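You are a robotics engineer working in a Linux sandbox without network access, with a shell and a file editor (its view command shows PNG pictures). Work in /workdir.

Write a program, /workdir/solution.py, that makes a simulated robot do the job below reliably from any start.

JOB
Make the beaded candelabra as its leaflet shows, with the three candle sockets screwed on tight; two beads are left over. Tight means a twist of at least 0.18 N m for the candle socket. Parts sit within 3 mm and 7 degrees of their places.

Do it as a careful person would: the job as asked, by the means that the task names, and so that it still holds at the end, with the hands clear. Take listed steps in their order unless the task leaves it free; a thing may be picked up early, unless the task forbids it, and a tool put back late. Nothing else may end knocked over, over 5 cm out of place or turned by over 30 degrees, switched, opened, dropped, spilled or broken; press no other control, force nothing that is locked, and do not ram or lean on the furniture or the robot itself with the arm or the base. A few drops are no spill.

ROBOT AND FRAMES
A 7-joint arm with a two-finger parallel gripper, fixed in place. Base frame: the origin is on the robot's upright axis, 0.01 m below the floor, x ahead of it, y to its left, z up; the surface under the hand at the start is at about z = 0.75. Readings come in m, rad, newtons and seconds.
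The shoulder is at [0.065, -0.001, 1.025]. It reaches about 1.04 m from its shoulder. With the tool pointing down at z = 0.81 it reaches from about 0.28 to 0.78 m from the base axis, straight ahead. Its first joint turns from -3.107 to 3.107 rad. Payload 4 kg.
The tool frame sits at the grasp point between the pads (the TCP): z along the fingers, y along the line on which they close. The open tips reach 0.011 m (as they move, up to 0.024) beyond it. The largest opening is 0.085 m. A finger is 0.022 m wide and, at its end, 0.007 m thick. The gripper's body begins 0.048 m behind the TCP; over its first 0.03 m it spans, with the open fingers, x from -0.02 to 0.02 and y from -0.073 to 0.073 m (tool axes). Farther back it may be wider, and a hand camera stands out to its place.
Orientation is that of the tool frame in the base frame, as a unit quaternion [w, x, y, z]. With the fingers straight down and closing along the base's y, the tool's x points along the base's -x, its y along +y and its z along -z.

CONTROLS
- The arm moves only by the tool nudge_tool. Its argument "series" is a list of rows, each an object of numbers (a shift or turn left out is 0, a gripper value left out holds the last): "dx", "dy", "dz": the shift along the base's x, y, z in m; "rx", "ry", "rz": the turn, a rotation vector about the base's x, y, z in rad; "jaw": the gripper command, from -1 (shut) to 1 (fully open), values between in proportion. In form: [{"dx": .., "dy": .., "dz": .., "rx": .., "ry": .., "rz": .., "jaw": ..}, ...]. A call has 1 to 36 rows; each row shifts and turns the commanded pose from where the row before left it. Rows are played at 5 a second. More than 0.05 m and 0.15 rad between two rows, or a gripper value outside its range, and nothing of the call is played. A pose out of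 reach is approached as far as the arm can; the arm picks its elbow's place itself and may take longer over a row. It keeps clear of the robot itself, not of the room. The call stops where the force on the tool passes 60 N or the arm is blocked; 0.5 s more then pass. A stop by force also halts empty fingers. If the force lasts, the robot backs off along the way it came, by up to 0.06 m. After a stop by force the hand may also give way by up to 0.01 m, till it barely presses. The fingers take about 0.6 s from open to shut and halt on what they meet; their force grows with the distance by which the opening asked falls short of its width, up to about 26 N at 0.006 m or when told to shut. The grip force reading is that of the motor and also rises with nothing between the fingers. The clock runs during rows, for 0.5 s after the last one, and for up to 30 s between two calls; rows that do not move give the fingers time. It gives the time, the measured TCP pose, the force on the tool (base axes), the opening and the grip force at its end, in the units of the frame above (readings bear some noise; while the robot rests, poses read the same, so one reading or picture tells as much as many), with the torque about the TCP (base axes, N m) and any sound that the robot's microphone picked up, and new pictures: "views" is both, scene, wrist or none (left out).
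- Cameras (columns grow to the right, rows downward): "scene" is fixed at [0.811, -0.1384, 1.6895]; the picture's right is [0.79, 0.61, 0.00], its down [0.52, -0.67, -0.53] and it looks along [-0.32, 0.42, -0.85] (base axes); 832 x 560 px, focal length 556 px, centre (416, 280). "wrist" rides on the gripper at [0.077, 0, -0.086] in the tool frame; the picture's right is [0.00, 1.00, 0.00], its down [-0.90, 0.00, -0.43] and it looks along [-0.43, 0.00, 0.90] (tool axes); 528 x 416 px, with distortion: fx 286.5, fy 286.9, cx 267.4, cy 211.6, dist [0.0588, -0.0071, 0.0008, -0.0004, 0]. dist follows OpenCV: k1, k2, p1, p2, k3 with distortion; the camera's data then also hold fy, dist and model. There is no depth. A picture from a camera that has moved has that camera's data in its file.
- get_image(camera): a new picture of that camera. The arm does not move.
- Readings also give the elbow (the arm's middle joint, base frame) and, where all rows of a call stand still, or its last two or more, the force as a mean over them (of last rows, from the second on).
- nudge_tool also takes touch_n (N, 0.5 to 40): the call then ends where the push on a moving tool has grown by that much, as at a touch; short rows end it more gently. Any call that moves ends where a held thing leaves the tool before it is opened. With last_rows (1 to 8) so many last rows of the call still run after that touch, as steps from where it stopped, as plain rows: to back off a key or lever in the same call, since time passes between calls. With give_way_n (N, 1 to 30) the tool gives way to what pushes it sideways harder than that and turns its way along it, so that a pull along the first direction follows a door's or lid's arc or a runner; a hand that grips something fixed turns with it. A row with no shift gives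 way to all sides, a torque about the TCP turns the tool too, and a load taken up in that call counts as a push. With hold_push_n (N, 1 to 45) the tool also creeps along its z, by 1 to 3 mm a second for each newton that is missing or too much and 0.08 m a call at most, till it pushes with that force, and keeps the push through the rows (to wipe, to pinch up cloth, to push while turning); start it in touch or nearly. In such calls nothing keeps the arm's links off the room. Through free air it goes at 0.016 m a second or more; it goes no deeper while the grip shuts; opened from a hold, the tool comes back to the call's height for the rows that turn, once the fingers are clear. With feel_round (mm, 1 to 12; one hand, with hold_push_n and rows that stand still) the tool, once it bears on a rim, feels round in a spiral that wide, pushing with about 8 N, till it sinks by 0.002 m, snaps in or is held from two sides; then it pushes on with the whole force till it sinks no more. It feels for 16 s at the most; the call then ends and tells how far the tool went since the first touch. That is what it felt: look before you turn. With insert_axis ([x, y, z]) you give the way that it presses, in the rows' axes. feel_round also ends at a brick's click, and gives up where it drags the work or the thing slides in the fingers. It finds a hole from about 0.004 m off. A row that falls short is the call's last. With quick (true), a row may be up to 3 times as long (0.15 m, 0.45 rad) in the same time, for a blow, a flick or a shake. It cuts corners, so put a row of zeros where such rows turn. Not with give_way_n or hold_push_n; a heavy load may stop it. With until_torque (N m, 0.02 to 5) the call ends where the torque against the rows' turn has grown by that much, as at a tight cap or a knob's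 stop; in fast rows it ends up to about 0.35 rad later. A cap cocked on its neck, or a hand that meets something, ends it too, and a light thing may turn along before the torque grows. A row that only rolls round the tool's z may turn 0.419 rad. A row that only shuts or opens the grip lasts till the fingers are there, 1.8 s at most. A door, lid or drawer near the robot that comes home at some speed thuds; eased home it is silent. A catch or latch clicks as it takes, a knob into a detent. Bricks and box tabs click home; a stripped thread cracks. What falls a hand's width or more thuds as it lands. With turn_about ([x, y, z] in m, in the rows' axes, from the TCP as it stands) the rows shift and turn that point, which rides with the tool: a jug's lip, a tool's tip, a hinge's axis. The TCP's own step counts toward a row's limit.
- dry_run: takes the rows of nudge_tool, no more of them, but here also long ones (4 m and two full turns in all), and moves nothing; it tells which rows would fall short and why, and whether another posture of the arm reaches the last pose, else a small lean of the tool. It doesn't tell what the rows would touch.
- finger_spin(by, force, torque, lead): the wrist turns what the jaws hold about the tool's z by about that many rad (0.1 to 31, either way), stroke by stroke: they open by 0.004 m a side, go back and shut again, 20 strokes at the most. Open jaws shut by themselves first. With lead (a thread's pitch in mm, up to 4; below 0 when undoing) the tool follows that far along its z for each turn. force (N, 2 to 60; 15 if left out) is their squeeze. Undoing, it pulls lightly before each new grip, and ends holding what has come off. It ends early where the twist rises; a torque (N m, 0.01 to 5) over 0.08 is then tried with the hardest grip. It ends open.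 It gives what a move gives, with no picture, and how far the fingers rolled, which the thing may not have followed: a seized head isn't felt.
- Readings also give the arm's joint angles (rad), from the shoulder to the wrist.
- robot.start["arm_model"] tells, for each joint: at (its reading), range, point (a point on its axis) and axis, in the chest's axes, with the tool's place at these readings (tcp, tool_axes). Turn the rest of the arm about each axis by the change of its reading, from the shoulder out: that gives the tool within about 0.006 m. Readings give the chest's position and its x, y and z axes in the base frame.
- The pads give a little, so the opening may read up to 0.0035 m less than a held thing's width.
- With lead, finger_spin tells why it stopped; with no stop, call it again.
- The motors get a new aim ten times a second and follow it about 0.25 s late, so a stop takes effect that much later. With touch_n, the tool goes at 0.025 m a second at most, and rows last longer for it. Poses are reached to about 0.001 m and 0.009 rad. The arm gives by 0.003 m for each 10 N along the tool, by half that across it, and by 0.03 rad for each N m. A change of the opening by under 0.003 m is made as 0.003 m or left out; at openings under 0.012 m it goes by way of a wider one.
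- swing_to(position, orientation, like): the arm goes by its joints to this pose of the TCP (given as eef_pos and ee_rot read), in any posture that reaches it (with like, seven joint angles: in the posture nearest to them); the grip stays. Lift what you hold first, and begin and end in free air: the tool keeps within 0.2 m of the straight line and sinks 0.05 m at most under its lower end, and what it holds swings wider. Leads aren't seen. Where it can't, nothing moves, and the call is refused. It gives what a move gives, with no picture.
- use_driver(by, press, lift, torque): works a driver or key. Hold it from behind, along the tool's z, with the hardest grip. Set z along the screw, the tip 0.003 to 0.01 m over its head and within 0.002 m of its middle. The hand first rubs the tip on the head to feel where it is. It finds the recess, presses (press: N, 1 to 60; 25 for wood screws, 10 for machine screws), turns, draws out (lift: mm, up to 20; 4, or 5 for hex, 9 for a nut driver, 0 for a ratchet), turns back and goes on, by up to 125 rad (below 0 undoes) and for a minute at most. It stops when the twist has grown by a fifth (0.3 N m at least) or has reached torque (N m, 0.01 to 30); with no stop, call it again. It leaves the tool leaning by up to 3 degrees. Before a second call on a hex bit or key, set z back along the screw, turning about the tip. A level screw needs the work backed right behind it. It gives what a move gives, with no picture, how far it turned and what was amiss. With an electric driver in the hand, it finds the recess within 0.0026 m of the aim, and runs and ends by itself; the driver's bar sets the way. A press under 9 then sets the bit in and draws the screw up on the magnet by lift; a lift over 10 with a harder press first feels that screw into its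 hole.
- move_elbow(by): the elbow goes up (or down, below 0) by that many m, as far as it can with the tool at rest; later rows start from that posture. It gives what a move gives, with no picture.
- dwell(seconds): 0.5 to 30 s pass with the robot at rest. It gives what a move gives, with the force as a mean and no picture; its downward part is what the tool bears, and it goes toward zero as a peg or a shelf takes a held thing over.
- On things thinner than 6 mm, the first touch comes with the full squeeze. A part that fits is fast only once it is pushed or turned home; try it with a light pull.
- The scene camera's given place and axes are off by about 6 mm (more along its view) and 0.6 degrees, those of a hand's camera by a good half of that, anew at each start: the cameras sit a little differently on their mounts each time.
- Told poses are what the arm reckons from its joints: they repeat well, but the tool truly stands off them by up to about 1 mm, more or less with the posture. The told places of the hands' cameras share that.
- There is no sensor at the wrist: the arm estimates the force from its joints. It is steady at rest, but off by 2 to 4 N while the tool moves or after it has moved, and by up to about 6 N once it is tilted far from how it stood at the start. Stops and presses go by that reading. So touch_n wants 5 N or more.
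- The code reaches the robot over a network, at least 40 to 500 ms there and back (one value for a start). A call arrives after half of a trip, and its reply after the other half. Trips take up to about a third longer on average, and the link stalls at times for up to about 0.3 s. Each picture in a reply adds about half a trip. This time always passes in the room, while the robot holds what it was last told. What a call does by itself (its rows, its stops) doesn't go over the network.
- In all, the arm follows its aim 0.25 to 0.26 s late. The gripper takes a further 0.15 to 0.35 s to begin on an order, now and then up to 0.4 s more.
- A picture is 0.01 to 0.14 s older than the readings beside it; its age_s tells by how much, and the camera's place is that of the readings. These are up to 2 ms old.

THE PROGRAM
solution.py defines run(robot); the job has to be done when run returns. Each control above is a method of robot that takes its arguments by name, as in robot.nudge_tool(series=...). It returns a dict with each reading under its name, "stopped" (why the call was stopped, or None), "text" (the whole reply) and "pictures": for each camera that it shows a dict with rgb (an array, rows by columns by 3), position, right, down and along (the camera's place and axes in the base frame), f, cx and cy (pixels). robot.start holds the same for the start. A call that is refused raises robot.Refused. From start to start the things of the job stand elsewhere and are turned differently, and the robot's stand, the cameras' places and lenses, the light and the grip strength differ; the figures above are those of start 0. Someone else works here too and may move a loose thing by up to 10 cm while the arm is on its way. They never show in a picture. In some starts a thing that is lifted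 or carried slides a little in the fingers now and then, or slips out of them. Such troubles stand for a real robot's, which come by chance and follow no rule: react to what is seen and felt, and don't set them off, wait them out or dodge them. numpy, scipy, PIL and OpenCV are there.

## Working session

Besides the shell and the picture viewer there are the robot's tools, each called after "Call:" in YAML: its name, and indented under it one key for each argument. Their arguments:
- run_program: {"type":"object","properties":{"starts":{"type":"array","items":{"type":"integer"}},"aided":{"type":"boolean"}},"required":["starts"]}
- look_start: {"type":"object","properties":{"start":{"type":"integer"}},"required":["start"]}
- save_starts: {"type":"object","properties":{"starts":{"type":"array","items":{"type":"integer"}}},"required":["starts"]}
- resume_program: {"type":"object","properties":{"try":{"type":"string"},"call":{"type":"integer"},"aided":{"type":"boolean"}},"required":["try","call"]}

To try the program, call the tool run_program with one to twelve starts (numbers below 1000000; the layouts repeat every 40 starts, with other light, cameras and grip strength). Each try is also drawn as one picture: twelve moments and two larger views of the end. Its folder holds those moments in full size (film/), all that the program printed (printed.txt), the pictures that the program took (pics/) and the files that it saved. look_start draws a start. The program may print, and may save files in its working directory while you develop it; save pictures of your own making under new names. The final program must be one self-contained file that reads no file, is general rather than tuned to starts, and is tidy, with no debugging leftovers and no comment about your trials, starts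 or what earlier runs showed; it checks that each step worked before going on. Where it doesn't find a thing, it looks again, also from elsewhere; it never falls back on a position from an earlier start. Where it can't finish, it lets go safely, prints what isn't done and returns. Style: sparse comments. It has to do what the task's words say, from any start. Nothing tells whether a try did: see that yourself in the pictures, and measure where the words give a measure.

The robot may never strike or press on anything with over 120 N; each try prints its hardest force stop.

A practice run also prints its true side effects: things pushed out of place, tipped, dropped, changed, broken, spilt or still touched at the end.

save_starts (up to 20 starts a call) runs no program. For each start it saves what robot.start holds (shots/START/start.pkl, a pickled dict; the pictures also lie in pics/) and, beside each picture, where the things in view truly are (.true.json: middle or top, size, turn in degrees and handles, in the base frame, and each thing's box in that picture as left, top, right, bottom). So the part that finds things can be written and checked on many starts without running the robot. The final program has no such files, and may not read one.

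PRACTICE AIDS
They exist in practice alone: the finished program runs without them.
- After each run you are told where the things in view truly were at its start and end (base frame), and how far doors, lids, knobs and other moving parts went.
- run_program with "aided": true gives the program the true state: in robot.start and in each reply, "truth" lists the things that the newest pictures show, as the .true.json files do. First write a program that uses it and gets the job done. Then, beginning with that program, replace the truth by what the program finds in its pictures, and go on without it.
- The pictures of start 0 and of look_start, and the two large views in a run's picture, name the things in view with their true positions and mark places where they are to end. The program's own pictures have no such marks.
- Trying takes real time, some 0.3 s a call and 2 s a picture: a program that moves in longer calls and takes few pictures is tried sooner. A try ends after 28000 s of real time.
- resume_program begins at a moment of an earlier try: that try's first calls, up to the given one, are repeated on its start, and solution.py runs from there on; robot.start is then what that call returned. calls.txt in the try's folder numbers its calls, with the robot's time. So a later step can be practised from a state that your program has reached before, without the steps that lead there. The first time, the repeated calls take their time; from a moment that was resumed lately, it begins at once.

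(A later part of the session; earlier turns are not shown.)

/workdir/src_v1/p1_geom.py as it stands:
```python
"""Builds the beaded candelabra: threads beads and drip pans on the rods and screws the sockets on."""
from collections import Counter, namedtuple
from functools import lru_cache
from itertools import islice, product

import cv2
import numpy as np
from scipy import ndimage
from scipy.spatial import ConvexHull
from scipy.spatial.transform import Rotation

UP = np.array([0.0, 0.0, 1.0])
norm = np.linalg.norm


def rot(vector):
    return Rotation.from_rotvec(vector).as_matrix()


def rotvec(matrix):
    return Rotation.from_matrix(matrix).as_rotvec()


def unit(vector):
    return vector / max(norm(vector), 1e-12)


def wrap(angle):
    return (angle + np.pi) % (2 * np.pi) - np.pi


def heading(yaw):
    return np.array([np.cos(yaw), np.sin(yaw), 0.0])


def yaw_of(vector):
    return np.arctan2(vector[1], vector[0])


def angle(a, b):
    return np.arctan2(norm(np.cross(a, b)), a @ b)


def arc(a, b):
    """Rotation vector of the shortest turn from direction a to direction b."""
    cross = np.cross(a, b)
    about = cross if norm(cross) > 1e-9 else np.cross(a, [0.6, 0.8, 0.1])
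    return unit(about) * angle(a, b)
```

```bash
cd /workdir && wc -l src/*.py && cat src/p1_geom.py src/p2_model.py
```

```text
   51 src/p1_geom.py
  139 src/p2_model.py
  213 src/p3_vision.py
  175 src/p4_arm.py
  267 src/p5_find.py
  235 src/p6_plan.py
  419 src/p7_job.py
 1499 total
"""Builds the beaded candelabra: threads beads and drip pans on the rods and screws the sockets on."""
import re
from collections import Counter, namedtuple
from contextlib import suppress
from functools import lru_cache
from itertools import islice, product

import cv2
import numpy as np
from scipy import ndimage
from scipy.spatial import ConvexHull
from scipy.spatial.transform import Rotation

UP = np.array([0.0, 0.0, 1.0])
norm = np.linalg.norm


def rot(vector):
    return Rotation.from_rotvec(vector).as_matrix()


def rotvec(matrix):
    return Rotation.from_matrix(matrix).as_rotvec()


def unit(vector):
    return vector / max(norm(vector), 1e-12)


def wrap(angle):
    return (angle + np.pi) % (2 * np.pi) - np.pi


def heading(yaw):
    return np.array([np.cos(yaw), np.sin(yaw), 0.0])


def yaw_of(vector):
    return np.arctan2(vector[1], vector[0])


def angle(a, b):
    return np.arctan2(norm(np.cross(a, b)), a @ b)


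def arc(a, b):
    """Rotation vector of the shortest turn from direction a to direction b."""
    cross = np.cross(a, b)
    about = cross if norm(cross) > 1e-9 else np.cross(a, [0.6, 0.8, 0.1])
    return unit(about) * angle(a, b)


# ---------------------------------------------------------------- the kit

def lathe(profile, centre=(0, 0), count=48):
    """Points of a round body from its (radius, height) profile in mm."""
    angles = np.linspace(0, 2 * np.pi, count, endpoint=False)
    return np.array([[centre[0] + r * np.cos(a), centre[1] + r * np.sin(a), z]
                     for r, z in profile for a in angles]) / 1000


def box(x, y, z):
    return np.array([[a, b, c] for a in x for b in y for c in z])


def beyond(a, b):
    """Signed distance to a corner, from the signed distances to its two faces."""
    return np.hypot(np.maximum(a, 0), np.maximum(b, 0)) + np.minimum(np.maximum(a, b), 0)


class Shape:
    """Convex pieces, circles (radius, height, facing) round the holes, and the corner radius in plan."""

    def __init__(self, name, pieces, holes=(), corner=1.0):
        self.name, self.pieces, self.holes, self.corner = name, pieces, holes, corner
        self.points = np.vstack(pieces)
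        self.radius = norm(self.points[:, :2], axis=1).max()
        self.height = np.ptp(self.points[:, 2])
        self.bounds = [((piece.max(0) + piece.min(0)) / 2, np.ptp(piece, axis=0) / 2) for piece in pieces]

    def plan_distance(self, x, y, piece=0):
        middle, half = self.bounds[piece]
        corner = min(self.corner, *half[:2])
        return beyond(abs(x - middle[0]) - half[0] + corner, abs(y - middle[1]) - half[1] + corner) - corner

    def distance(self, x, y, z):
        return np.min([beyond(self.plan_distance(x, y, i), abs(z - middle[2]) - half[2])
                       for i, (middle, half) in enumerate(self.bounds)], 0)


def bead_shape(name, radius, height, end_radius):
    last = np.arccos(end_radius / radius)
    profile = [(radius * np.cos(a), height / 2 * np.sin(a) / np.sin(last)) for a in np.linspace(-last, last, 21)]
    return Shape(name, [lathe(profile)], [(4.5, height / 2, 1), (4.5, -height / 2, -1)])


BALL = bead_shape("ball", 17.9, 31, 9)
BARREL = bead_shape("barrel", 13.95, 38, 10)
SAUCER = bead_shape("saucer", 21.9, 17, 11.8)
PAN = Shape("drip pan", [lathe([(10, -6), (25.8, -3.9), (27.25, 6)])], [(4.45, -1.2, 1), (4.45, -6, -1)])
SOCKET = Shape("socket", [lathe([(12.4, -18.5), (13.4, -17.5), (13.4, 16.5)]), lathe([(14.3, 16.5), (14.3, 18.5)])],
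               [(4, -18.5, -1)])
ROD_PITCH, ROD_TOPS, PLATE = 0.085, (0.125, 0.174, 0.125), 0.02
BASE = Shape("base", [np.vstack([lathe([(41.7, 0), (41.7, PLATE * 1000)], (x, 0)) for x in (-85, 85)])]
             + [lathe([(3.85, PLATE * 1000), (3.85, top * 1000 - 1.5), (2.7, top * 1000)], (85 * (i - 1), 0))
                for i, top in enumerate(ROD_TOPS)])
FOOT = Shape("foot", BASE.pieces[:1])
MAT_HALF, MAT_THICKNESS = np.array([0.366, 0.161]), 0.01
MAT = Shape("mat", [box((-1, 1), (-1, 1), (0,)) * np.r_[MAT_HALF, 0]], corner=0)
BOARD = Shape("board", [box((-0.371, 0.371), (-0.166, 0.166), (-0.1, 0))], corner=0)
TABLE = Shape("table", [box((-2, 2), (-2, 2), (-1, -MAT_THICKNESS))], corner=0)
TRAY = Shape("tray", [box((-0.12, 0.12), (-0.15, 0.15), (-MAT_THICKNESS, 0.075))], corner=0.024)
LEAFLET = Shape("leaflet", [box((-0.228, 0.228), (-0.002, 0.1), (0, 0.315))], corner=0)
LEAFLET_LEAN = 0.51

# the leaflet's steps in their order: rod, colour, shape
STEPS = [(1, "purple", BARREL), (0, "teal", SAUCER), (2, "teal", SAUCER),
         (1, "cream", SAUCER), (0, "pink", BALL), (2, "pink", BALL),
         (1, "teal", BALL), (0, "cream", BARREL), (2, "cream", BARREL),
         (1, "pink", SAUCER), (1, "cream", BALL),
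         (0, "gold", PAN), (0, "gold", SOCKET), (2, "gold", PAN), (2, "gold", SOCKET),
         (1, "gold", PAN), (1, "gold", SOCKET)]
FIRST_SEAT, RISE = 0.022, {SAUCER: 0.017, BALL: 0.0316, BARREL: 0.038, PAN: 0.0048, SOCKET: 0.037}
SPARE = [("orange", BALL), ("pink", BARREL)]


class Body:
    def __init__(self, shape, colour, pos, rotation=np.eye(3)):
        self.shape, self.colour = shape, colour
        self.pos, self.rot = np.array(pos, float), np.array(rotation, float)

    def __str__(self):
        return f"{self.colour} {self.shape.name}"

    @property
    def kind(self):
        return self.colour, self.shape

    @property
    def axis(self):
        return self.rot[:, 2]

    def copy(self):
        return Body(self.shape, self.colour, self.pos, self.rot)

    def world(self, points):
        return np.asarray(points) @ self.rot.T + self.pos

    def local(self, points):
        return (points - self.pos) @ self.rot

    def distance(self, points):
        return self.shape.distance(*np.moveaxis(self.local(points), -1, 0))

    def plan_distance(self, points):
        return self.shape.plan_distance(*np.moveaxis(self.local(points), -1, 0)[:2])

    def carry(self, body):
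        """A body given in this frame, in the base frame."""
        return Body(body.shape, body.colour, self.world(body.pos), self.rot @ body.rot)

    def relative(self, body):
        """A body given in the base frame, in this frame."""
        return Body(body.shape, body.colour, self.local(body.pos), self.rot.T @ body.rot)


def pose(pos, rotation):
    return Body(None, None, pos, rotation)


def shifted(body, shift):
    return Body(body.shape, body.colour, body.pos + shift, body.rot)


def finger_reach(width):
    """How far the finger tips stand beyond the TCP at this opening."""
    return np.sqrt(0.0572 ** 2 - (width / 2 - 0.0049) ** 2) - 0.0325


def finger_pieces(width):
    tip, half = finger_reach(width), width / 2
    pad = np.vstack([box((-0.011, 0.011), (half, half + 0.0075), (tip,)),
                     box((-0.011, 0.011), (half, half + 0.015), (tip - 0.038,))])
    joint = box((-0.014, 0.014), (half + 0.002, half + 0.02), (tip - 0.036, tip - 0.05))
    outer = np.vstack([joint, box((-0.014, 0.014), (half + 0.02, half + 0.032), (tip - 0.05,)),
                       box((-0.014, 0.014), (0.04, 0.05 + 0.55 * half), (-0.075,))])
    inner = np.vstack([box((-0.02, 0.02), (half + 0.002, half + 0.014), (tip - 0.039,)),
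                       box((-0.02, 0.02), (0.006, 0.02), (-0.075,))])
    return [piece * [1, side, 1] for side in (-1, 1) for piece in (pad, outer, inner)]
```

```bash
cd /workdir && cat src/p3_vision.py src/p4_arm.py
```

```text
# ---------------------------------------------------------------- pictures

# hue range in degrees, and the saturations over which a colour sets in, once the mat is balanced to grey
COLOURS = {"teal": (155, 200, 0.2, 0.55), "purple": (255, 295, 0.14, 0.38), "pink": (320, 360, 0.14, 0.36),
           "orange": (15, 35, 0.4, 0.7), "gold": (24, 66, 0.26, 0.5), "gleam": (24, 75, 0.24, 0.46),
           "cream": (30, 70, 0.06, 0.14)}


def sample(image, px):
    px = np.asarray(px, np.float32)
    if px.ndim == 2:
        return sample(image, px[None])[0] if len(px) else np.zeros((0,) + image.shape[2:])
    return cv2.remap(image, px[..., 0], px[..., 1], cv2.INTER_LINEAR)


def fill_hull(mask, px, value=1):
    corners = cv2.convexHull(np.round(np.clip(px, -4000, 4000) * 16).astype(np.int32))
    cv2.fillConvexPoly(mask, corners, value, shift=4)


class Mount:
    """What is learnt about a camera: its offset from the told pose and its white balance."""

    def __init__(self):
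        self.offset = np.zeros(6)
        self.gain = np.ones(3, np.float32)


class View:
    def __init__(self, picture, mount, tool=None, width=None):
        self.rgb, self.mount, self.tool, self.width = picture["rgb"], mount, tool, width
        self.told_pos = np.array(picture["position"])
        self.told_rot = rot(rotvec(np.column_stack([picture[k] for k in ("right", "down", "along")])))
        self.focal = np.array([picture["f"], picture.get("fy", picture["f"])])
        self.centre = np.array([picture["cx"], picture["cy"]]) - 0.5
        self.dist = np.array(picture.get("dist", np.zeros(5)))
        self.jitter = np.zeros(6)
        self.refresh()

    def place(self):
        offset = self.mount.offset + self.jitter
        self.pos, self.rot = self.told_pos + self.told_rot @ offset[:3], self.told_rot @ rot(offset[3:])

    def refresh(self):
        self.place()
        image = cv2.GaussianBlur(self.rgb.astype(np.float32) * self.mount.gain, (0, 0), 0.6)
        self.hsv = cv2.cvtColor(image, cv2.COLOR_RGB2HSV)
        self.image = image @ np.float32([[0.33, 1.2, 0.6], [0.33, -1.2, 0.6], [0.33, 0, -1.2]])
        self.tints = {}
        self.hide([])

    def project(self, points):
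        local = (points - self.pos) @ self.rot
        x, y = np.moveaxis(local[..., :2] / np.maximum(local[..., 2:], 1e-3), -1, 0)
        k1, k2, p1, p2, k3 = self.dist
        r2 = np.minimum(x * x + y * y, 2.0)
        scale = 1 + r2 * (k1 + r2 * (k2 + r2 * k3)) + np.clip(2 * p1 * y + 2 * p2 * x, -0.1, 0.1)
        return np.stack([x * scale + p2 * r2, y * scale + p1 * r2], -1) * self.focal + self.centre

    def tint(self, colour):
        """How surely each pixel has this colour, from 0 to 1."""
        if colour not in self.tints:
            low, high, pale, rich = COLOURS[colour]
            hue, saturation, value = np.moveaxis(self.hsv, -1, 0)
            if colour == "gleam":
                saturation = saturation * np.interp(self.rgb.max(2), (130, 210), (1, 3))
            if colour == "cream":
                saturation = np.minimum(saturation, 0.42 - saturation)
            tint = np.clip((saturation - pale) / (rich - pale), 0, 1) * (hue >= low) * (hue <= high) * (value > 18)
            self.tints[colour] = tint.astype(np.float32)
        return self.tints[colour]

    def hide(self, bodies):
        """Leaves the fingers and these bodies out of all measurements."""
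        pieces = [body.world(piece) for body in bodies for piece in body.shape.pieces]
        if self.tool is not None:
            pieces += [self.tool.world(piece) for piece in finger_pieces(self.width)]
        free = np.ones(self.rgb.shape[:2], np.uint8)
        for piece in pieces:
            fill_hull(free, self.project(piece), 0)
        self.free = cv2.erode(free, np.ones((7, 7), np.uint8), borderValue=0).astype(np.float32)

    def sees(self, px):
        return sample(self.free, px) > 0.99


def outline(body, view, count=60):
    """Points on the body's silhouette, with their outward normals in the picture."""
    hulls = []
    for piece in body.shape.pieces:
        points = body.world(piece)
        flat = (points - view.pos) @ view.rot
        flat = (flat[:, :2] / np.maximum(flat[:, 2:], 1e-3) * view.focal).astype(np.float32)
        order = cv2.convexHull(flat, returnPoints=False)[:, 0]
        order = np.r_[order, order[0]]
        hulls.append((points[order], flat[order]))
    lengths = [np.r_[0, np.cumsum(norm(np.diff(flat, axis=0), axis=1))] for _, flat in hulls]
    spacing = np.clip(max(length[-1] for length in lengths) / count, 2, 5)
    spots, normals = [], []
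    for (points, flat), length in zip(hulls, lengths):
        at = np.linspace(0, length[-1], int(np.clip(length[-1] / spacing, 8, 400)), endpoint=False)

        def along(values, shift=0.0):
            return np.column_stack([np.interp((at + shift) % length[-1], length, v) for v in values.T])

        keep, here = np.ones(len(at), bool), along(flat)
        for _, other in hulls:
            if other is not flat:
                keep &= [cv2.pointPolygonTest(other, tuple(p), False) < 0 for p in here]
        tangent = view.project(along(points, 0.7)) - view.project(along(points, -0.7))
        spots.append(along(points)[keep])
        normals.append((tangent[:, ::-1] * [1, -1] / (norm(tangent, axis=1)[:, None] + 1e-9))[keep])
    return np.vstack(spots), np.vstack(normals)


def hole_outline(body, view):
    for radius, height, facing in body.shape.holes:
        if facing * unit(view.pos - body.pos) @ body.axis > 0.45:
            points = body.world(lathe([(radius, height)], count=20))
            px = view.project(points)
            tangent = np.roll(px, facing, 0) - np.roll(px, -facing, 0)
            return points, tangent[:, ::-1] * [1, -1] / (norm(tangent, axis=1)[:, None] + 1e-9)
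    return np.zeros((0, 3)), np.zeros((0, 2))


def find_edges(view, px, normals, reach, colour):
    """Offset along each normal to the edge of a region of this colour (or of a dark one), and its weight."""
    steps = np.arange(-reach - 2.5, reach + 2.6, 0.5)
    line = px[:, None] + steps[:, None] * normals[:, None]
    side = (normals[:, ::-1] * [1, -1])[:, None]
    profile = sum(sample(view.image, line + k * side) for k in (-0.8, 0, 0.8)) / 3
    slope = np.gradient(profile, 0.5, axis=1)
    if colour in COLOURS:
        strength = norm(slope, axis=2)
        tints = view.tint("gleam" if colour == "gold" else colour)
        tint = (sample(tints, line + 0.8 * side) + sample(tints, line - 0.8 * side)) / 2
        inside, outside = np.maximum(tint[:, :-10], tint[:, 2:-8]), np.minimum(tint[:, 10:], tint[:, 8:-2])
        gate = np.clip(2 * (inside - outside), 0.03 * inside, 1)
    else:
        strength = np.maximum(slope[..., 0], 0)
        gate = np.clip(2 - norm(profile[:, 1:-9, 1:], axis=2) / 15, colour == "hole", 1)
    before, middle, after = strength[:, 4:-6], strength[:, 5:-5], strength[:, 6:-4]
    merit = np.sqrt(middle) * gate * (middle >= before) * (middle > after) * np.exp(-0.5 * (steps[5:-5] / reach) ** 2)
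    best = np.arange(len(px)), merit.argmax(1)
    a, b, c = before[best], middle[best], after[best]
    offset = steps[5:-5][best[1]] + np.clip(0.25 * (a - c) / np.minimum(a - 2 * b + c, -1e-6), -0.5, 0.5)
    return offset, np.clip((b - 2) / 8, 0, 1) * np.minimum(gate[best], 1) * (merit[best] > 0)


def observe(body, view, reach, holes=True):
    """Edge measurements of a body: points, pixel gradients, offsets in pixels and weights."""
    parts = [outline(body, view) + (body.colour,)] + ([hole_outline(body, view) + ("hole",)] if holes else [])
    found = [(np.zeros((0, 3)), np.zeros((0, 3)), np.zeros(0), np.zeros(0))]
    for points, normals, colour in parts:
        px = view.project(points)
        seen = view.sees(px)
        if seen.any():
            points, normals, px = points[seen], normals[seen], px[seen]
            gradient = ((view.project(points + 1e-4 * np.eye(3)[:, None]) - px) * normals).sum(2).T / 1e-4
            found.append((points, gradient) + find_edges(view, px, normals, reach, colour))
    return [np.concatenate(column) for column in zip(*found)]


def adjust(bodies, views, reaches, freedom, calibrate=False, holes=True):
    """Fits body poses to the edges in the views, and with calibrate the camera mount as well.

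    freedom holds the expected error of each pose: shift and turn in the base frame, as six deviations
    or as a covariance matrix."""
    size = 6 * len(bodies)
    freedom = np.asarray(freedom, float)
    stiffness = np.linalg.inv(np.diag(freedom ** 2) if freedom.ndim == 1 else freedom)
    camera = np.r_[np.repeat([4e-3, 8e-3] if calibrate else [1e-7, 1e-7], 3),
                   np.tile(np.repeat([4e-4, 1e-3] if calibrate else [1e-7, 1e-7], 3), len(views))]
    prior = np.diag(np.r_[np.zeros(size), camera ** -2.0])
    prior[:size, :size] = np.kron(np.eye(len(bodies)), stiffness)
    moved = np.zeros(len(prior))
    if calibrate:
        moved[size:] = np.concatenate([views[0].mount.offset] + [view.jitter for view in views])
    for reach in reaches:
        blocks = []
        for j, view in enumerate(views):
            for i, body in enumerate(bodies):
                points, gradient, offset, weight = observe(body, view, reach, holes)
                if len(points):
                    own = np.hstack([gradient, np.cross(points - body.pos, gradient)])
                    eye = -np.hstack([gradient @ view.rot, np.cross(points - view.pos, gradient) @ view.rot])
                    index = np.r_[6 * i:6 * i + 6, size:size + 6, size + 6 * j + 6:size + 6 * j + 12]
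                    blocks.append((index, np.hstack([own, eye, eye]), offset, weight))
        step = np.zeros(len(prior))
        for scale in (reach, reach / 2, reach / 4, reach / 4):
            matrix, vector = prior.copy(), -prior @ moved
            for index, jacobian, offset, weight in blocks:
                trust = weight / (1 + ((offset - jacobian @ step[index]) / scale) ** 2) ** 2 / 0.7 ** 2
                matrix[np.ix_(index, index)] += (jacobian.T * trust) @ jacobian
                vector[index] += (jacobian.T * trust) @ offset
            step = np.linalg.solve(matrix, vector)
        moved += step
        for body, change in zip(bodies, step.reshape(-1, 6)):
            body.pos, body.rot = body.pos + change[:3], rot(change[3:]) @ body.rot
        if calibrate:
            views[0].mount.offset = moved[size:size + 6].copy()
            for view, jitter in zip(views, moved[size + 6:].reshape(-1, 6)):
                view.jitter = jitter.copy()
                view.place()


def support(body, views, slack=1.0, holes=True):
    """The share of the body's visible edges that the pictures confirm."""
    found = [observe(body, view, 2 * slack + 1, holes)[2:] for view in views]
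    offset, weight = (np.concatenate(column) for column in zip(*found))
    return np.sum(np.sqrt(weight) * np.exp(-0.5 * (offset / slack) ** 2)) / max(len(weight), 25)


# ---------------------------------------------------------------- the arm

FULL_OPEN = 0.085
SHORT = "the arm fell short"


class Trouble(Exception):
    pass


def downward(yaw, pitch=0.0):
    """Tool pointing down with its camera towards yaw; pitch swings the fingers to the camera's side."""
    return rot([0, 0, yaw]) @ np.diag([1.0, -1.0, -1.0]) @ rot([0, pitch, 0])


def stride(start, end, step):
    return max(norm(end.pos - start.pos) / step, norm(rotvec(end.rot @ start.rot.T)) / 0.149)


def between(start, end, count):
    turn = rotvec(end.rot @ start.rot.T)
    return [pose(start.pos + i / count * (end.pos - start.pos), rot(i / count * turn) @ start.rot)
            for i in range(1, count + 1)]


def paced(poses, step):
    """Evenly spaced poses along the way through these, one for each row of a move."""
    fine = poses[:1]
    for tool in poses[1:]:
        fine += between(fine[-1], tool, int(20 * stride(fine[-1], tool, step)) + 1)
    covered = np.cumsum([0] + [stride(a, b, step) for a, b in zip(fine, fine[1:])])
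    marks = np.linspace(0, covered[-1], int(covered[-1] / 0.95) + 2)[1:-1]
    return [fine[i] for i in np.searchsorted(covered, marks)] + poses[-1:]


class Arm:
    def __init__(self, robot):
        self.robot, self.mount = robot, Mount()
        model = robot.start["arm_model"]
        joints = np.array(model["point"])
        self.shoulder = np.r_[joints[0, :2], joints[1, 2]] + robot.start["chest position"]
        self.upper, self.fore = norm(joints[3] - joints[1]), norm(joints[5] - joints[3])
        self.hand = norm(model["tcp"] - joints[5])
        self.take(robot.start)
        self.aim, self.adrift = self.tool, False

    def take(self, reply):
        self.reply, self.width = reply, reply["grip_width"]
        self.tool = pose(reply["eef_pos"], Rotation.from_quat(np.roll(reply["ee_rot"], -1)).as_matrix())
        return reply["stopped"]

    def call(self, control, **options):
        try:
            return self.take(getattr(self.robot, control)(**options))
        except self.robot.Refused as refusal:
            raise Trouble(str(refusal)) from None

    def joints(self, tool):
        """Elbow-up joint angles for a pose."""
        wrist = tool.pos - self.hand * tool.axis - self.shoulder
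        a, b = self.upper, self.fore
        span = np.clip(norm(wrist), a - b + 1e-6, a + b - 1e-6)
        out = heading(yaw_of(wrist))
        shoulder = angle(wrist, UP) - np.arccos((a * a + span * span - b * b) / (2 * a * span))
        elbow = np.arccos((span * span - a * a - b * b) / (2 * a * b))
        forearm = np.sin(shoulder + elbow) * out + np.cos(shoulder + elbow) * UP
        level, hinge = np.cross(UP, out), unit(np.cross(forearm, tool.axis))
        twist = -np.arctan2(np.cross(level, hinge) @ forearm, level @ hinge)
        roll = np.arctan2(hinge @ tool.rot[:, 0], -hinge @ tool.rot[:, 1])
        return np.array([yaw_of(wrist), shoulder, 0.0, elbow, twist, angle(forearm, tool.axis), roll])

    def tool_at(self, joints):
        side, shoulder, _, elbow, twist, bend, roll = joints
        upper = rot(side * UP) @ rot([0, shoulder, 0])
        fore = upper @ rot([0, elbow, 0])
        hand = fore @ rot(-twist * UP) @ rot([0, bend, 0]) @ rot((np.pi - roll) * UP)
        return pose(self.shoulder + (self.upper * upper + self.fore * fore + self.hand * hand) @ UP, hand)

    def strain(self, tool):
        """How far a pose lies beyond the arm's easy range, about in rad."""
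        _, shoulder, _, elbow, twist, bend, roll = self.joints(tool)
        out = self.upper * np.sin(shoulder) + self.fore * np.sin(shoulder + elbow)
        return max(0, 3 * (0.19 - out), 0.37 - elbow, elbow - 2.35, abs(twist) - 1.35, 0.3 - bend, bend - 1.92,
                   abs(roll) - 2.7)

    def reaches(self, tool):
        return self.strain(tool) == 0

    def sweep(self, start, end, count):
        """Poses from start to end with all joints turning evenly, so that they stay in range."""
        first, last = self.joints(start), self.joints(end)
        roll = self.reply["joint angles"][6]
        first[6] = roll + wrap(first[6] - roll)
        return [start] + [self.tool_at(joints) for joints in np.linspace(first, last, count)[1:-1]] + [end]

    def follow(self, path, **options):
        """Plays one row for each pose; gives the reason if the robot stopped on the way."""
        start = self.aim
        rows = [dict(zip(("dx", "dy", "dz", "rx", "ry", "rz"),
                         np.r_[b.pos - a.pos, rotvec(b.rot @ a.rot.T)].round(7).tolist()))
                for a, b in zip([start] + path, path)]
        stopped = self.call("nudge_tool", series=rows, **options)
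        self.aim = path[-1]
        short = not stopped and ("out of reach" in self.reply["text"] or stride(self.tool, self.aim, 0.02) > 0.5)
        if stopped and "on the row's line" in stopped:
            way = unit(self.aim.pos - start.pos)
            self.aim = shifted(self.aim, way * ((self.tool.pos - self.aim.pos) @ way))
        elif stopped or short or self.adrift:
            self.aim = self.tool
        self.adrift = short
        return SHORT if short else stopped

    def move(self, *targets, step=0.045):
        """Goes through the targets in stretches, between which the elbow is kept from drifting aside."""
        path, setbacks = list(targets), 0
        while self.aim is not targets[-1]:
            path = paced([self.aim, *(path or targets[-1:])], step)
            turned = np.abs([self.joints(tool) for tool in path[:34]] - self.joints(self.aim))[:, :6].max(1)
            stretch = path[:np.searchsorted(np.maximum.accumulate(turned), 0.6) + 2]
            stopped = self.follow(stretch)
            setbacks += stopped is SHORT
            if stopped and (stopped is not SHORT or setbacks > 3):
                raise Trouble(stopped)
            path = path[np.argmin([stride(self.aim, tool, step) for tool in stretch]) + 1:]
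            self.raise_elbow()

    def feel(self, target, step, touch=6):
        """Moves straight on until the target or a touch; tells whether it touched."""
        count = min(int(stride(self.aim, target, step)) + 1, 36)
        stopped = self.follow(between(self.aim, target, count), touch_n=touch)
        if stopped and "force" not in stopped:
            raise Trouble(stopped)
        return bool(stopped)

    def rise_to(self, height, step=0.02):
        if height > self.aim.pos[2]:
            self.move(shifted(self.aim, (height - self.aim.pos[2]) * UP), step=step)

    def corrected(self, target):
        """The aim that makes up for most of the arm's present sag."""
        turn = rot(0.6 * rotvec(self.aim.rot @ self.tool.rot.T))
        return pose(target.pos + 0.8 * (self.aim.pos - self.tool.pos), turn @ target.rot)

    def raise_elbow(self):
        top = self.shoulder[2] + self.upper * np.cos(self.joints(self.tool)[1])
        if self.reply["elbow"][2] < top - 0.009:
            stopped = self.call("move_elbow", by=0.2)
            if stopped:
                self.aim = self.tool
                raise Trouble(stopped)

    def unwind(self, height):
        """Goes back to the usual posture, at this height, where the arm has left it."""
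        if np.abs(self.joints(self.aim) - self.reply["joint angles"])[:6].max() > 1.2:
            with suppress(Trouble):
                self.rise_to(height)
                tool = pose(self.aim.pos, downward(yaw_of(self.aim.pos - self.shoulder)))
                self.call("swing_to", position=tool.pos.tolist(), like=self.joints(tool).tolist(),
                          orientation=np.roll(Rotation.from_matrix(tool.rot).as_quat(), 1).tolist())
                self.aim = self.tool

    def grip(self, opening):
        self.call("nudge_tool", series=[{"jaw": float(np.clip(2 * opening / FULL_OPEN - 1, -1, 1))}])

    def spin(self, **options):
        stopped = self.call("finger_spin", **options)
        self.aim = self.tool
        return stopped

    def view(self):
        self.call("nudge_tool", series=[{"dx": 0.0}], views="wrist")
        return View(self.reply["pictures"]["wrist"], self.mount, self.tool, self.width)
```

```bash
cd /workdir && cat src/p5_find.py
```

```text
# ---------------------------------------------------------------- finding things

FIXED = 1e-6


def plane(frame, xs, ys, z=0.0):
    """Grid of points in a body's frame, indexed by x and y."""
    return frame.world(np.stack(np.broadcast_arrays(xs[:, None], ys[None], z), -1))


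def brightness(view, points):
    """Log brightness at the points, and whether they are in sight."""
    px = view.project(points)
    return np.log(sample(view.image, px)[..., 0] + 12), view.sees(px)


def match_outline(shape, views, frame, xs, ys, yaws, pattern, contrast):
    """Best place for a level outline; pattern gives the expected shade by the distance from it, in cells."""
    cell = xs[1] - xs[0]
    middle, half = shape.bounds[0]
    points = plane(frame, xs, ys, middle[2] + half[2])
    field, count = 0, 0
    for view in views:
        light, seen = brightness(view, points)
        slope = np.array(np.gradient(ndimage.gaussian_filter(light, 0.8)))
        seen = ndimage.binary_erosion(seen, iterations=2)
        field, count = field + seen * slope / (norm(slope, axis=0) + contrast), count + seen
    field = field / np.maximum(count, 1)
    sinks = -np.gradient(field[0], axis=0) - np.gradient(field[1], axis=1)
    reach = int(norm(half[:2]) / cell) + 5
    x, y = np.mgrid[-reach:reach + 1, -reach:reach + 1] * cell
    best = -1.0, None
    for yaw in yaws:
        c, s = np.cos(yaw), np.sin(yaw)
        template = pattern(shape.plan_distance(c * x + s * y, c * y - s * x) / cell)
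        score = cv2.filter2D(sinks, -1, template, borderType=cv2.BORDER_CONSTANT)
        score /= norm(np.gradient(template), axis=0).sum()
        if score.max() > best[0]:
            i, j = np.unravel_index(score.argmax(), score.shape)
            best = score.max(), frame.carry(Body(shape, "dark", [xs[i], ys[j], 0], rot(yaw * UP)))
    return best


def dark_inside(cells):
    return np.tanh(cells) - 1


def bright_line(cells):
    return np.exp(-0.5 * cells ** 2)


def find_mat(views, height):
    grid = np.arange(-1.2, 1.2, 0.012)
    score, mat = match_outline(MAT, views, pose(height * UP, np.eye(3)), grid, grid, np.arange(0, np.pi, 0.04),
                               dark_inside, 0.06)
    if mat.pos @ mat.rot[:, 1] < 0:
        mat.rot = rot(np.pi * UP) @ mat.rot
    note("mat", score, mat.pos)
    return mat if score > 0.2 else None


def find_base(views, mat, built):
    guess = match_outline(BASE, views, mat, np.arange(-0.36, 0.36, 0.003), np.arange(-0.2, 0.24, 0.003),
                          np.arange(-1.56, 1.57, 0.04), dark_inside, 0.02)[1]
    for view in views:
        view.hide([guess.carry(part) for part in built])
    trials = [guess.carry(Body(FOOT, "dark", [0, y, 0], rot(yaw * UP)))
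              for y, yaw in product((-0.012, 0, 0.012), (-0.14, 0, 0.14))]
    for foot in trials:
        adjust([foot], views, [12, 8, 5, 3, 2], [0.01, 0.01, 0.0003, FIXED, FIXED, 0.1])
    foot = max(trials, key=lambda trial: support(trial, views))
    note("base", np.array([support(t, views) for t in trials]).round(2), mat.local(foot.pos))
    return Body(BASE, "dark", foot.pos, foot.rot) if support(foot, views) > 0.35 else None


def find_tray(views, mat):
    score, tray = match_outline(TRAY, views, mat, np.arange(0.38, 0.85, 0.002), np.arange(-0.25, 0.55, 0.002),
                                np.arange(-0.3, 0.31, 0.02), bright_line, 0.01)
    note("tray", score, mat.local(tray.pos), rotvec(mat.rot.T @ tray.rot))
    return tray if score > 0.08 else None


def find_leaflet(views, mat):
    """The leaning plane on which the print looks the same from all sides."""
    cell = 0.003
    xs, heights = np.arange(-0.4, 0.4, cell), np.arange(0.01, 0.2, cell)

    def trial(y, yaw, blur):
        frame = mat.carry(Body(LEAFLET, None, [0, y, -MAT_THICKNESS], rot(yaw * UP) @ rot([-LEAFLET_LEAN, 0, 0])))
        points = plane(pose(frame.pos, frame.rot[:, [0, 2, 1]]), xs, heights)
        prints = []
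        for light, seen in (brightness(view, points) for view in views):
            detail = cv2.GaussianBlur(light, (0, 0), blur) - cv2.GaussianBlur(light, (0, 0), 2 * blur)
            prints.append(np.tanh(detail / 0.08) * ndimage.minimum_filter(seen, int(6 * blur)))
        agreement = (np.sum(prints, 0) ** 2 - np.sum(np.square(prints), 0)).mean(1)
        return agreement.mean(), y, yaw, frame, agreement

    def search(ys, yaws, blur):
        return max((trial(y, yaw, blur) for y in ys for yaw in yaws), key=lambda found: found[0])

    _, y, yaw, _, _ = search(np.arange(0.15, 0.36, 0.015), np.arange(-0.4, 0.41, 0.08), 2.0)
    score, _, _, leaflet, agreement = search(y + np.arange(-4, 5) * 0.003, yaw + np.arange(-4, 5) * 0.015, 0.7)
    printed = np.minimum(ndimage.maximum_filter(agreement, 5), score)
    window = ndimage.gaussian_filter(ndimage.uniform_filter(printed, int(0.42 / cell), mode="constant"), 3)
    leaflet.pos = leaflet.world([xs[window.argmax()], 0, 0])
    note("leaflet", score, mat.local(leaflet.pos), yaw_of(mat.rot.T @ leaflet.rot[:, 0]))
    return leaflet if score > 0.05 else None


def balance(views, mat):
    """Sets the camera's white balance so that the mat comes out grey."""
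    points = plane(mat, np.linspace(-0.33, 0.33, 60), np.linspace(-0.13, 0.13, 24))
    colours = np.vstack([sample(view.rgb, view.project(points))[view.sees(view.project(points))] + 1.0
                         for view in views])
    views[0].mount.gain = 1 / np.median(colours / colours.mean(1, keepdims=True), 0).astype(np.float32)
    for view in views:
        view.refresh()


def ground(floor, points):
    """Height of the highest level surface under the points."""
    return np.max([(level.pos[2] + level.shape.points[:, 2].max()) * (level.plan_distance(points) < 0)
                   for level in floor], 0)


def tilt(body):
    return np.arccos(np.clip(body.axis[2], -1, 1))


def resting(shape, colour, place, axis, floor):
    body = Body(shape, colour, place, rot(arc(UP, axis)))
    body.pos[2] += ground(floor, body.pos) - body.world(shape.points)[:, 2].min()
    return body


def ball_axis(ball, views):
    """The direction in which a ball shows its dark bore."""
    index = np.arange(400) + 0.5
    axes = np.column_stack([np.cos(2.4 * index), np.sin(2.4 * index), index / np.sqrt(400 ** 2 - index ** 2)])
    axes /= norm(axes, axis=1)[:, None]
    frames = Rotation.from_rotvec([arc(UP, axis) for axis in axes]).as_matrix()
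    spots = np.einsum("aij,pj->api", frames, lathe([(2, 15), (7.5, 15.5)], count=8))
    total, count = 0, 0.5
    for view in views:
        for end in (-1, 1):
            light, seen = brightness(view, ball.pos + end * spots)
            seen = seen.all(1) & (end * axes @ unit(view.pos - ball.pos) > 0.4)
            total = total + seen * np.tanh((light[:, 8:] - light[:, :8]) / 0.4).mean(1)
            count = count + seen
    return axes[np.argmax(total / count)]


def hollowness(socket, views):
    """How much the socket's top looks like its cup, whose inside is redder than its rim."""
    total, count = 0.0, 0.05
    points = socket.world(lathe([(7, 18.5), (12, 18.5)], count=16))
    for view in views:
        px, facing = view.project(points), unit(view.pos - points[0]) @ socket.axis - 0.3
        if facing > 0 and view.sees(px).all():
            red, green, _ = sample(view.rgb, px).T + 8.0
            inner, rim = np.median(np.log(red / green).reshape(2, -1), 1)
            total, count = total + facing * (inner - rim - 0.1), count + facing
    return total / count


def flipped(body):
    return Body(body.shape, body.colour, body.pos, body.rot * [1, -1, -1])


def attitudes(shape):
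    lying = [heading(yaw) for yaw in np.arange(6) * np.pi / 6]
    leaning = [unit(UP + 0.4 * heading(yaw)) for yaw in np.arange(4) * np.pi / 2]
    return {BALL: [UP], SAUCER: [UP], BARREL: [UP] + lying, SOCKET: [UP] + lying, PAN: [UP] + leaning}[shape]


def refine(body, views, floor):
    """Fits a part's pose; one that can only be standing flat is set exactly upright."""
    adjust([body], views, [4, 2], [0.004, 0.004, 0.004, 0.15, 0.15, 0.15])
    if body.colour != "gold" and body.axis[2] < 0:
        body.rot = body.rot * [1, -1, -1]
    at_edge = any(-0.002 < level.plan_distance(body.pos) < body.shape.radius for level in floor)
    if tilt(body) < (0.06 if at_edge else 0.2):
        body.rot = np.eye(3)
        adjust([body], views, [3, 2], [0.004, 0.004, 0.002, FIXED, FIXED, FIXED])
    return body


def recognise(shape, colour, place, views, floor):
    """The pose of such a part near this place that agrees best with the views."""
    scale = np.median([view.focal[0] / norm(view.pos - place) for view in views]) / 1000
    trials = [resting(shape, colour, place, axis, floor) for axis in attitudes(shape)]
    for body in trials:
        turn = FIXED if shape is BALL else 0.15
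        adjust([body], views, [9 * scale, 5 * scale, 3 * scale], [0.01, 0.01, 0.004, turn, turn, 0.3], holes=False)
    body = max(trials, key=lambda trial: support(trial, views, 1.2 * scale, holes=False))
    if shape is SOCKET:
        return refine(max(body, flipped(body), key=lambda trial: hollowness(trial, views)), views, floor)
    if shape is BALL:
        other = Body(shape, colour, body.pos, rot(arc(UP, ball_axis(body, views))))
    elif shape is PAN:
        other = flipped(body)
    else:
        return refine(body, views, floor)
    margin = support(refine(other, views, floor), views) - support(refine(body, views, floor), views)
    return other if margin > 0.08 else body


def find_parts(kit, views, mat, floor, fixtures, margin):
    """The loose parts on the mat and within a margin round it, at most as many of a kind as the kit holds."""
    cell = 0.003
    points = plane(mat, np.arange(-MAT_HALF[0] - margin, MAT_HALF[0] + margin, cell),
                   np.arange(-MAT_HALF[1] - 0.06, MAT_HALF[1] + margin, cell))
    points[..., 2] = ground(floor, points) + 0.011
    pixels = [view.project(points) for view in views]
    seen = [view.sees(px) for view, px in zip(views, pixels)]
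    open_floor = (np.min([fixture.distance(points) for fixture in fixtures], 0) > 0.005) & (sum(seen) > 1)
    apart = np.hypot(*np.mgrid[-14:15, -14:15]) * cell
    found = []
    for colour, shape in kit:
        share = sum(sample(view.tint(colour), px) * sight for view, px, sight in zip(views, pixels, seen))
        radius = max(shape.radius, 0.016)
        disc, ring = apart < radius, abs(apart - radius - 0.008) < 0.004
        response = cv2.filter2D(share / np.maximum(sum(seen), 2), -1, disc / disc.sum() - ring / ring.sum())
        peaks = (response == ndimage.maximum_filter(response, 9)) & (response > 0.2)
        for place in points[peaks & ndimage.binary_erosion(open_floor)]:
            body = recognise(shape, colour, place, [v for v in views if v.sees(v.project(place[None]))[0]], floor)
            found.append((support(body, views), body))
    parts, left = [], Counter(kit)
    for score, body in sorted(found, key=lambda pair: -pair[0]):
        if all(norm(body.pos - part.pos) > max(body.shape.radius, part.shape.radius, 0.024) for part in parts):
            if 0.35 < score < 0.6 or (score > 0.35 and (tilt(body) > 0 or not left[body.colour, body.shape])): note("   ", body, score, mat.local(body.pos), body.axis, left[body.colour, body.shape])
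            if score > 0.4 and left[body.colour, body.shape]:
                left[body.colour, body.shape] -= 1
                parts.append(body)
    return parts


def presence(part, view):
    """How much of the part's place shows its colour; 1 where the view can't tell."""
    px = view.project(part.world(0.7 * part.shape.points[::7]))
    if norm(view.pos - part.pos) > 0.3 or not view.sees(px).all():
        return 1.0
    return sample(view.tint("gleam" if part.colour == "gold" else part.colour), px).mean()


def seat_gap(seat, top, views):
    """How far above its seat such a part is seen on the rod, or None if it isn't there."""
    trials = [shifted(seat, gap * UP) for gap in np.arange(0, top - seat.pos[2] + seat.shape.height / 2, 0.005)]
    for part in trials:
        adjust([part], views, [4, 2], [1e-4, 1e-4, 0.003, FIXED, FIXED, FIXED], holes=False)
    scores = [support(part, views, 1.5, holes=False) for part in trials]
    note("gap", seat, max(scores), (trials[np.argmax(scores)].pos - seat.pos) * 1000)
    return trials[np.argmax(scores)].pos[2] - seat.pos[2] if max(scores) > 0.55 else None


def sits_true(held, view):
    """Whether a part still lies in the fingers as it was taken."""
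    part = view.tool.carry(held)
    aside = unit(np.cross(part.pos - view.pos, view.tool.rot[:, 1]))
    freedom = np.diag(np.repeat([1e-4, 0.05], 3) ** 2)
    freedom[:3, :3] += 0.003 ** 2 * np.outer(aside, aside)
    adjust([part], [view], [5, 3, 2], freedom)
    now = view.tool.relative(part)
    note("in hand", (now.pos - held.pos) * 1000, angle(now.axis, held.axis), support(part, [view], 1.5))
    return norm(now.pos - held.pos) < 0.0015 and angle(now.axis, held.axis) < 0.11 and support(part, [view], 1.5) > 0.35
```

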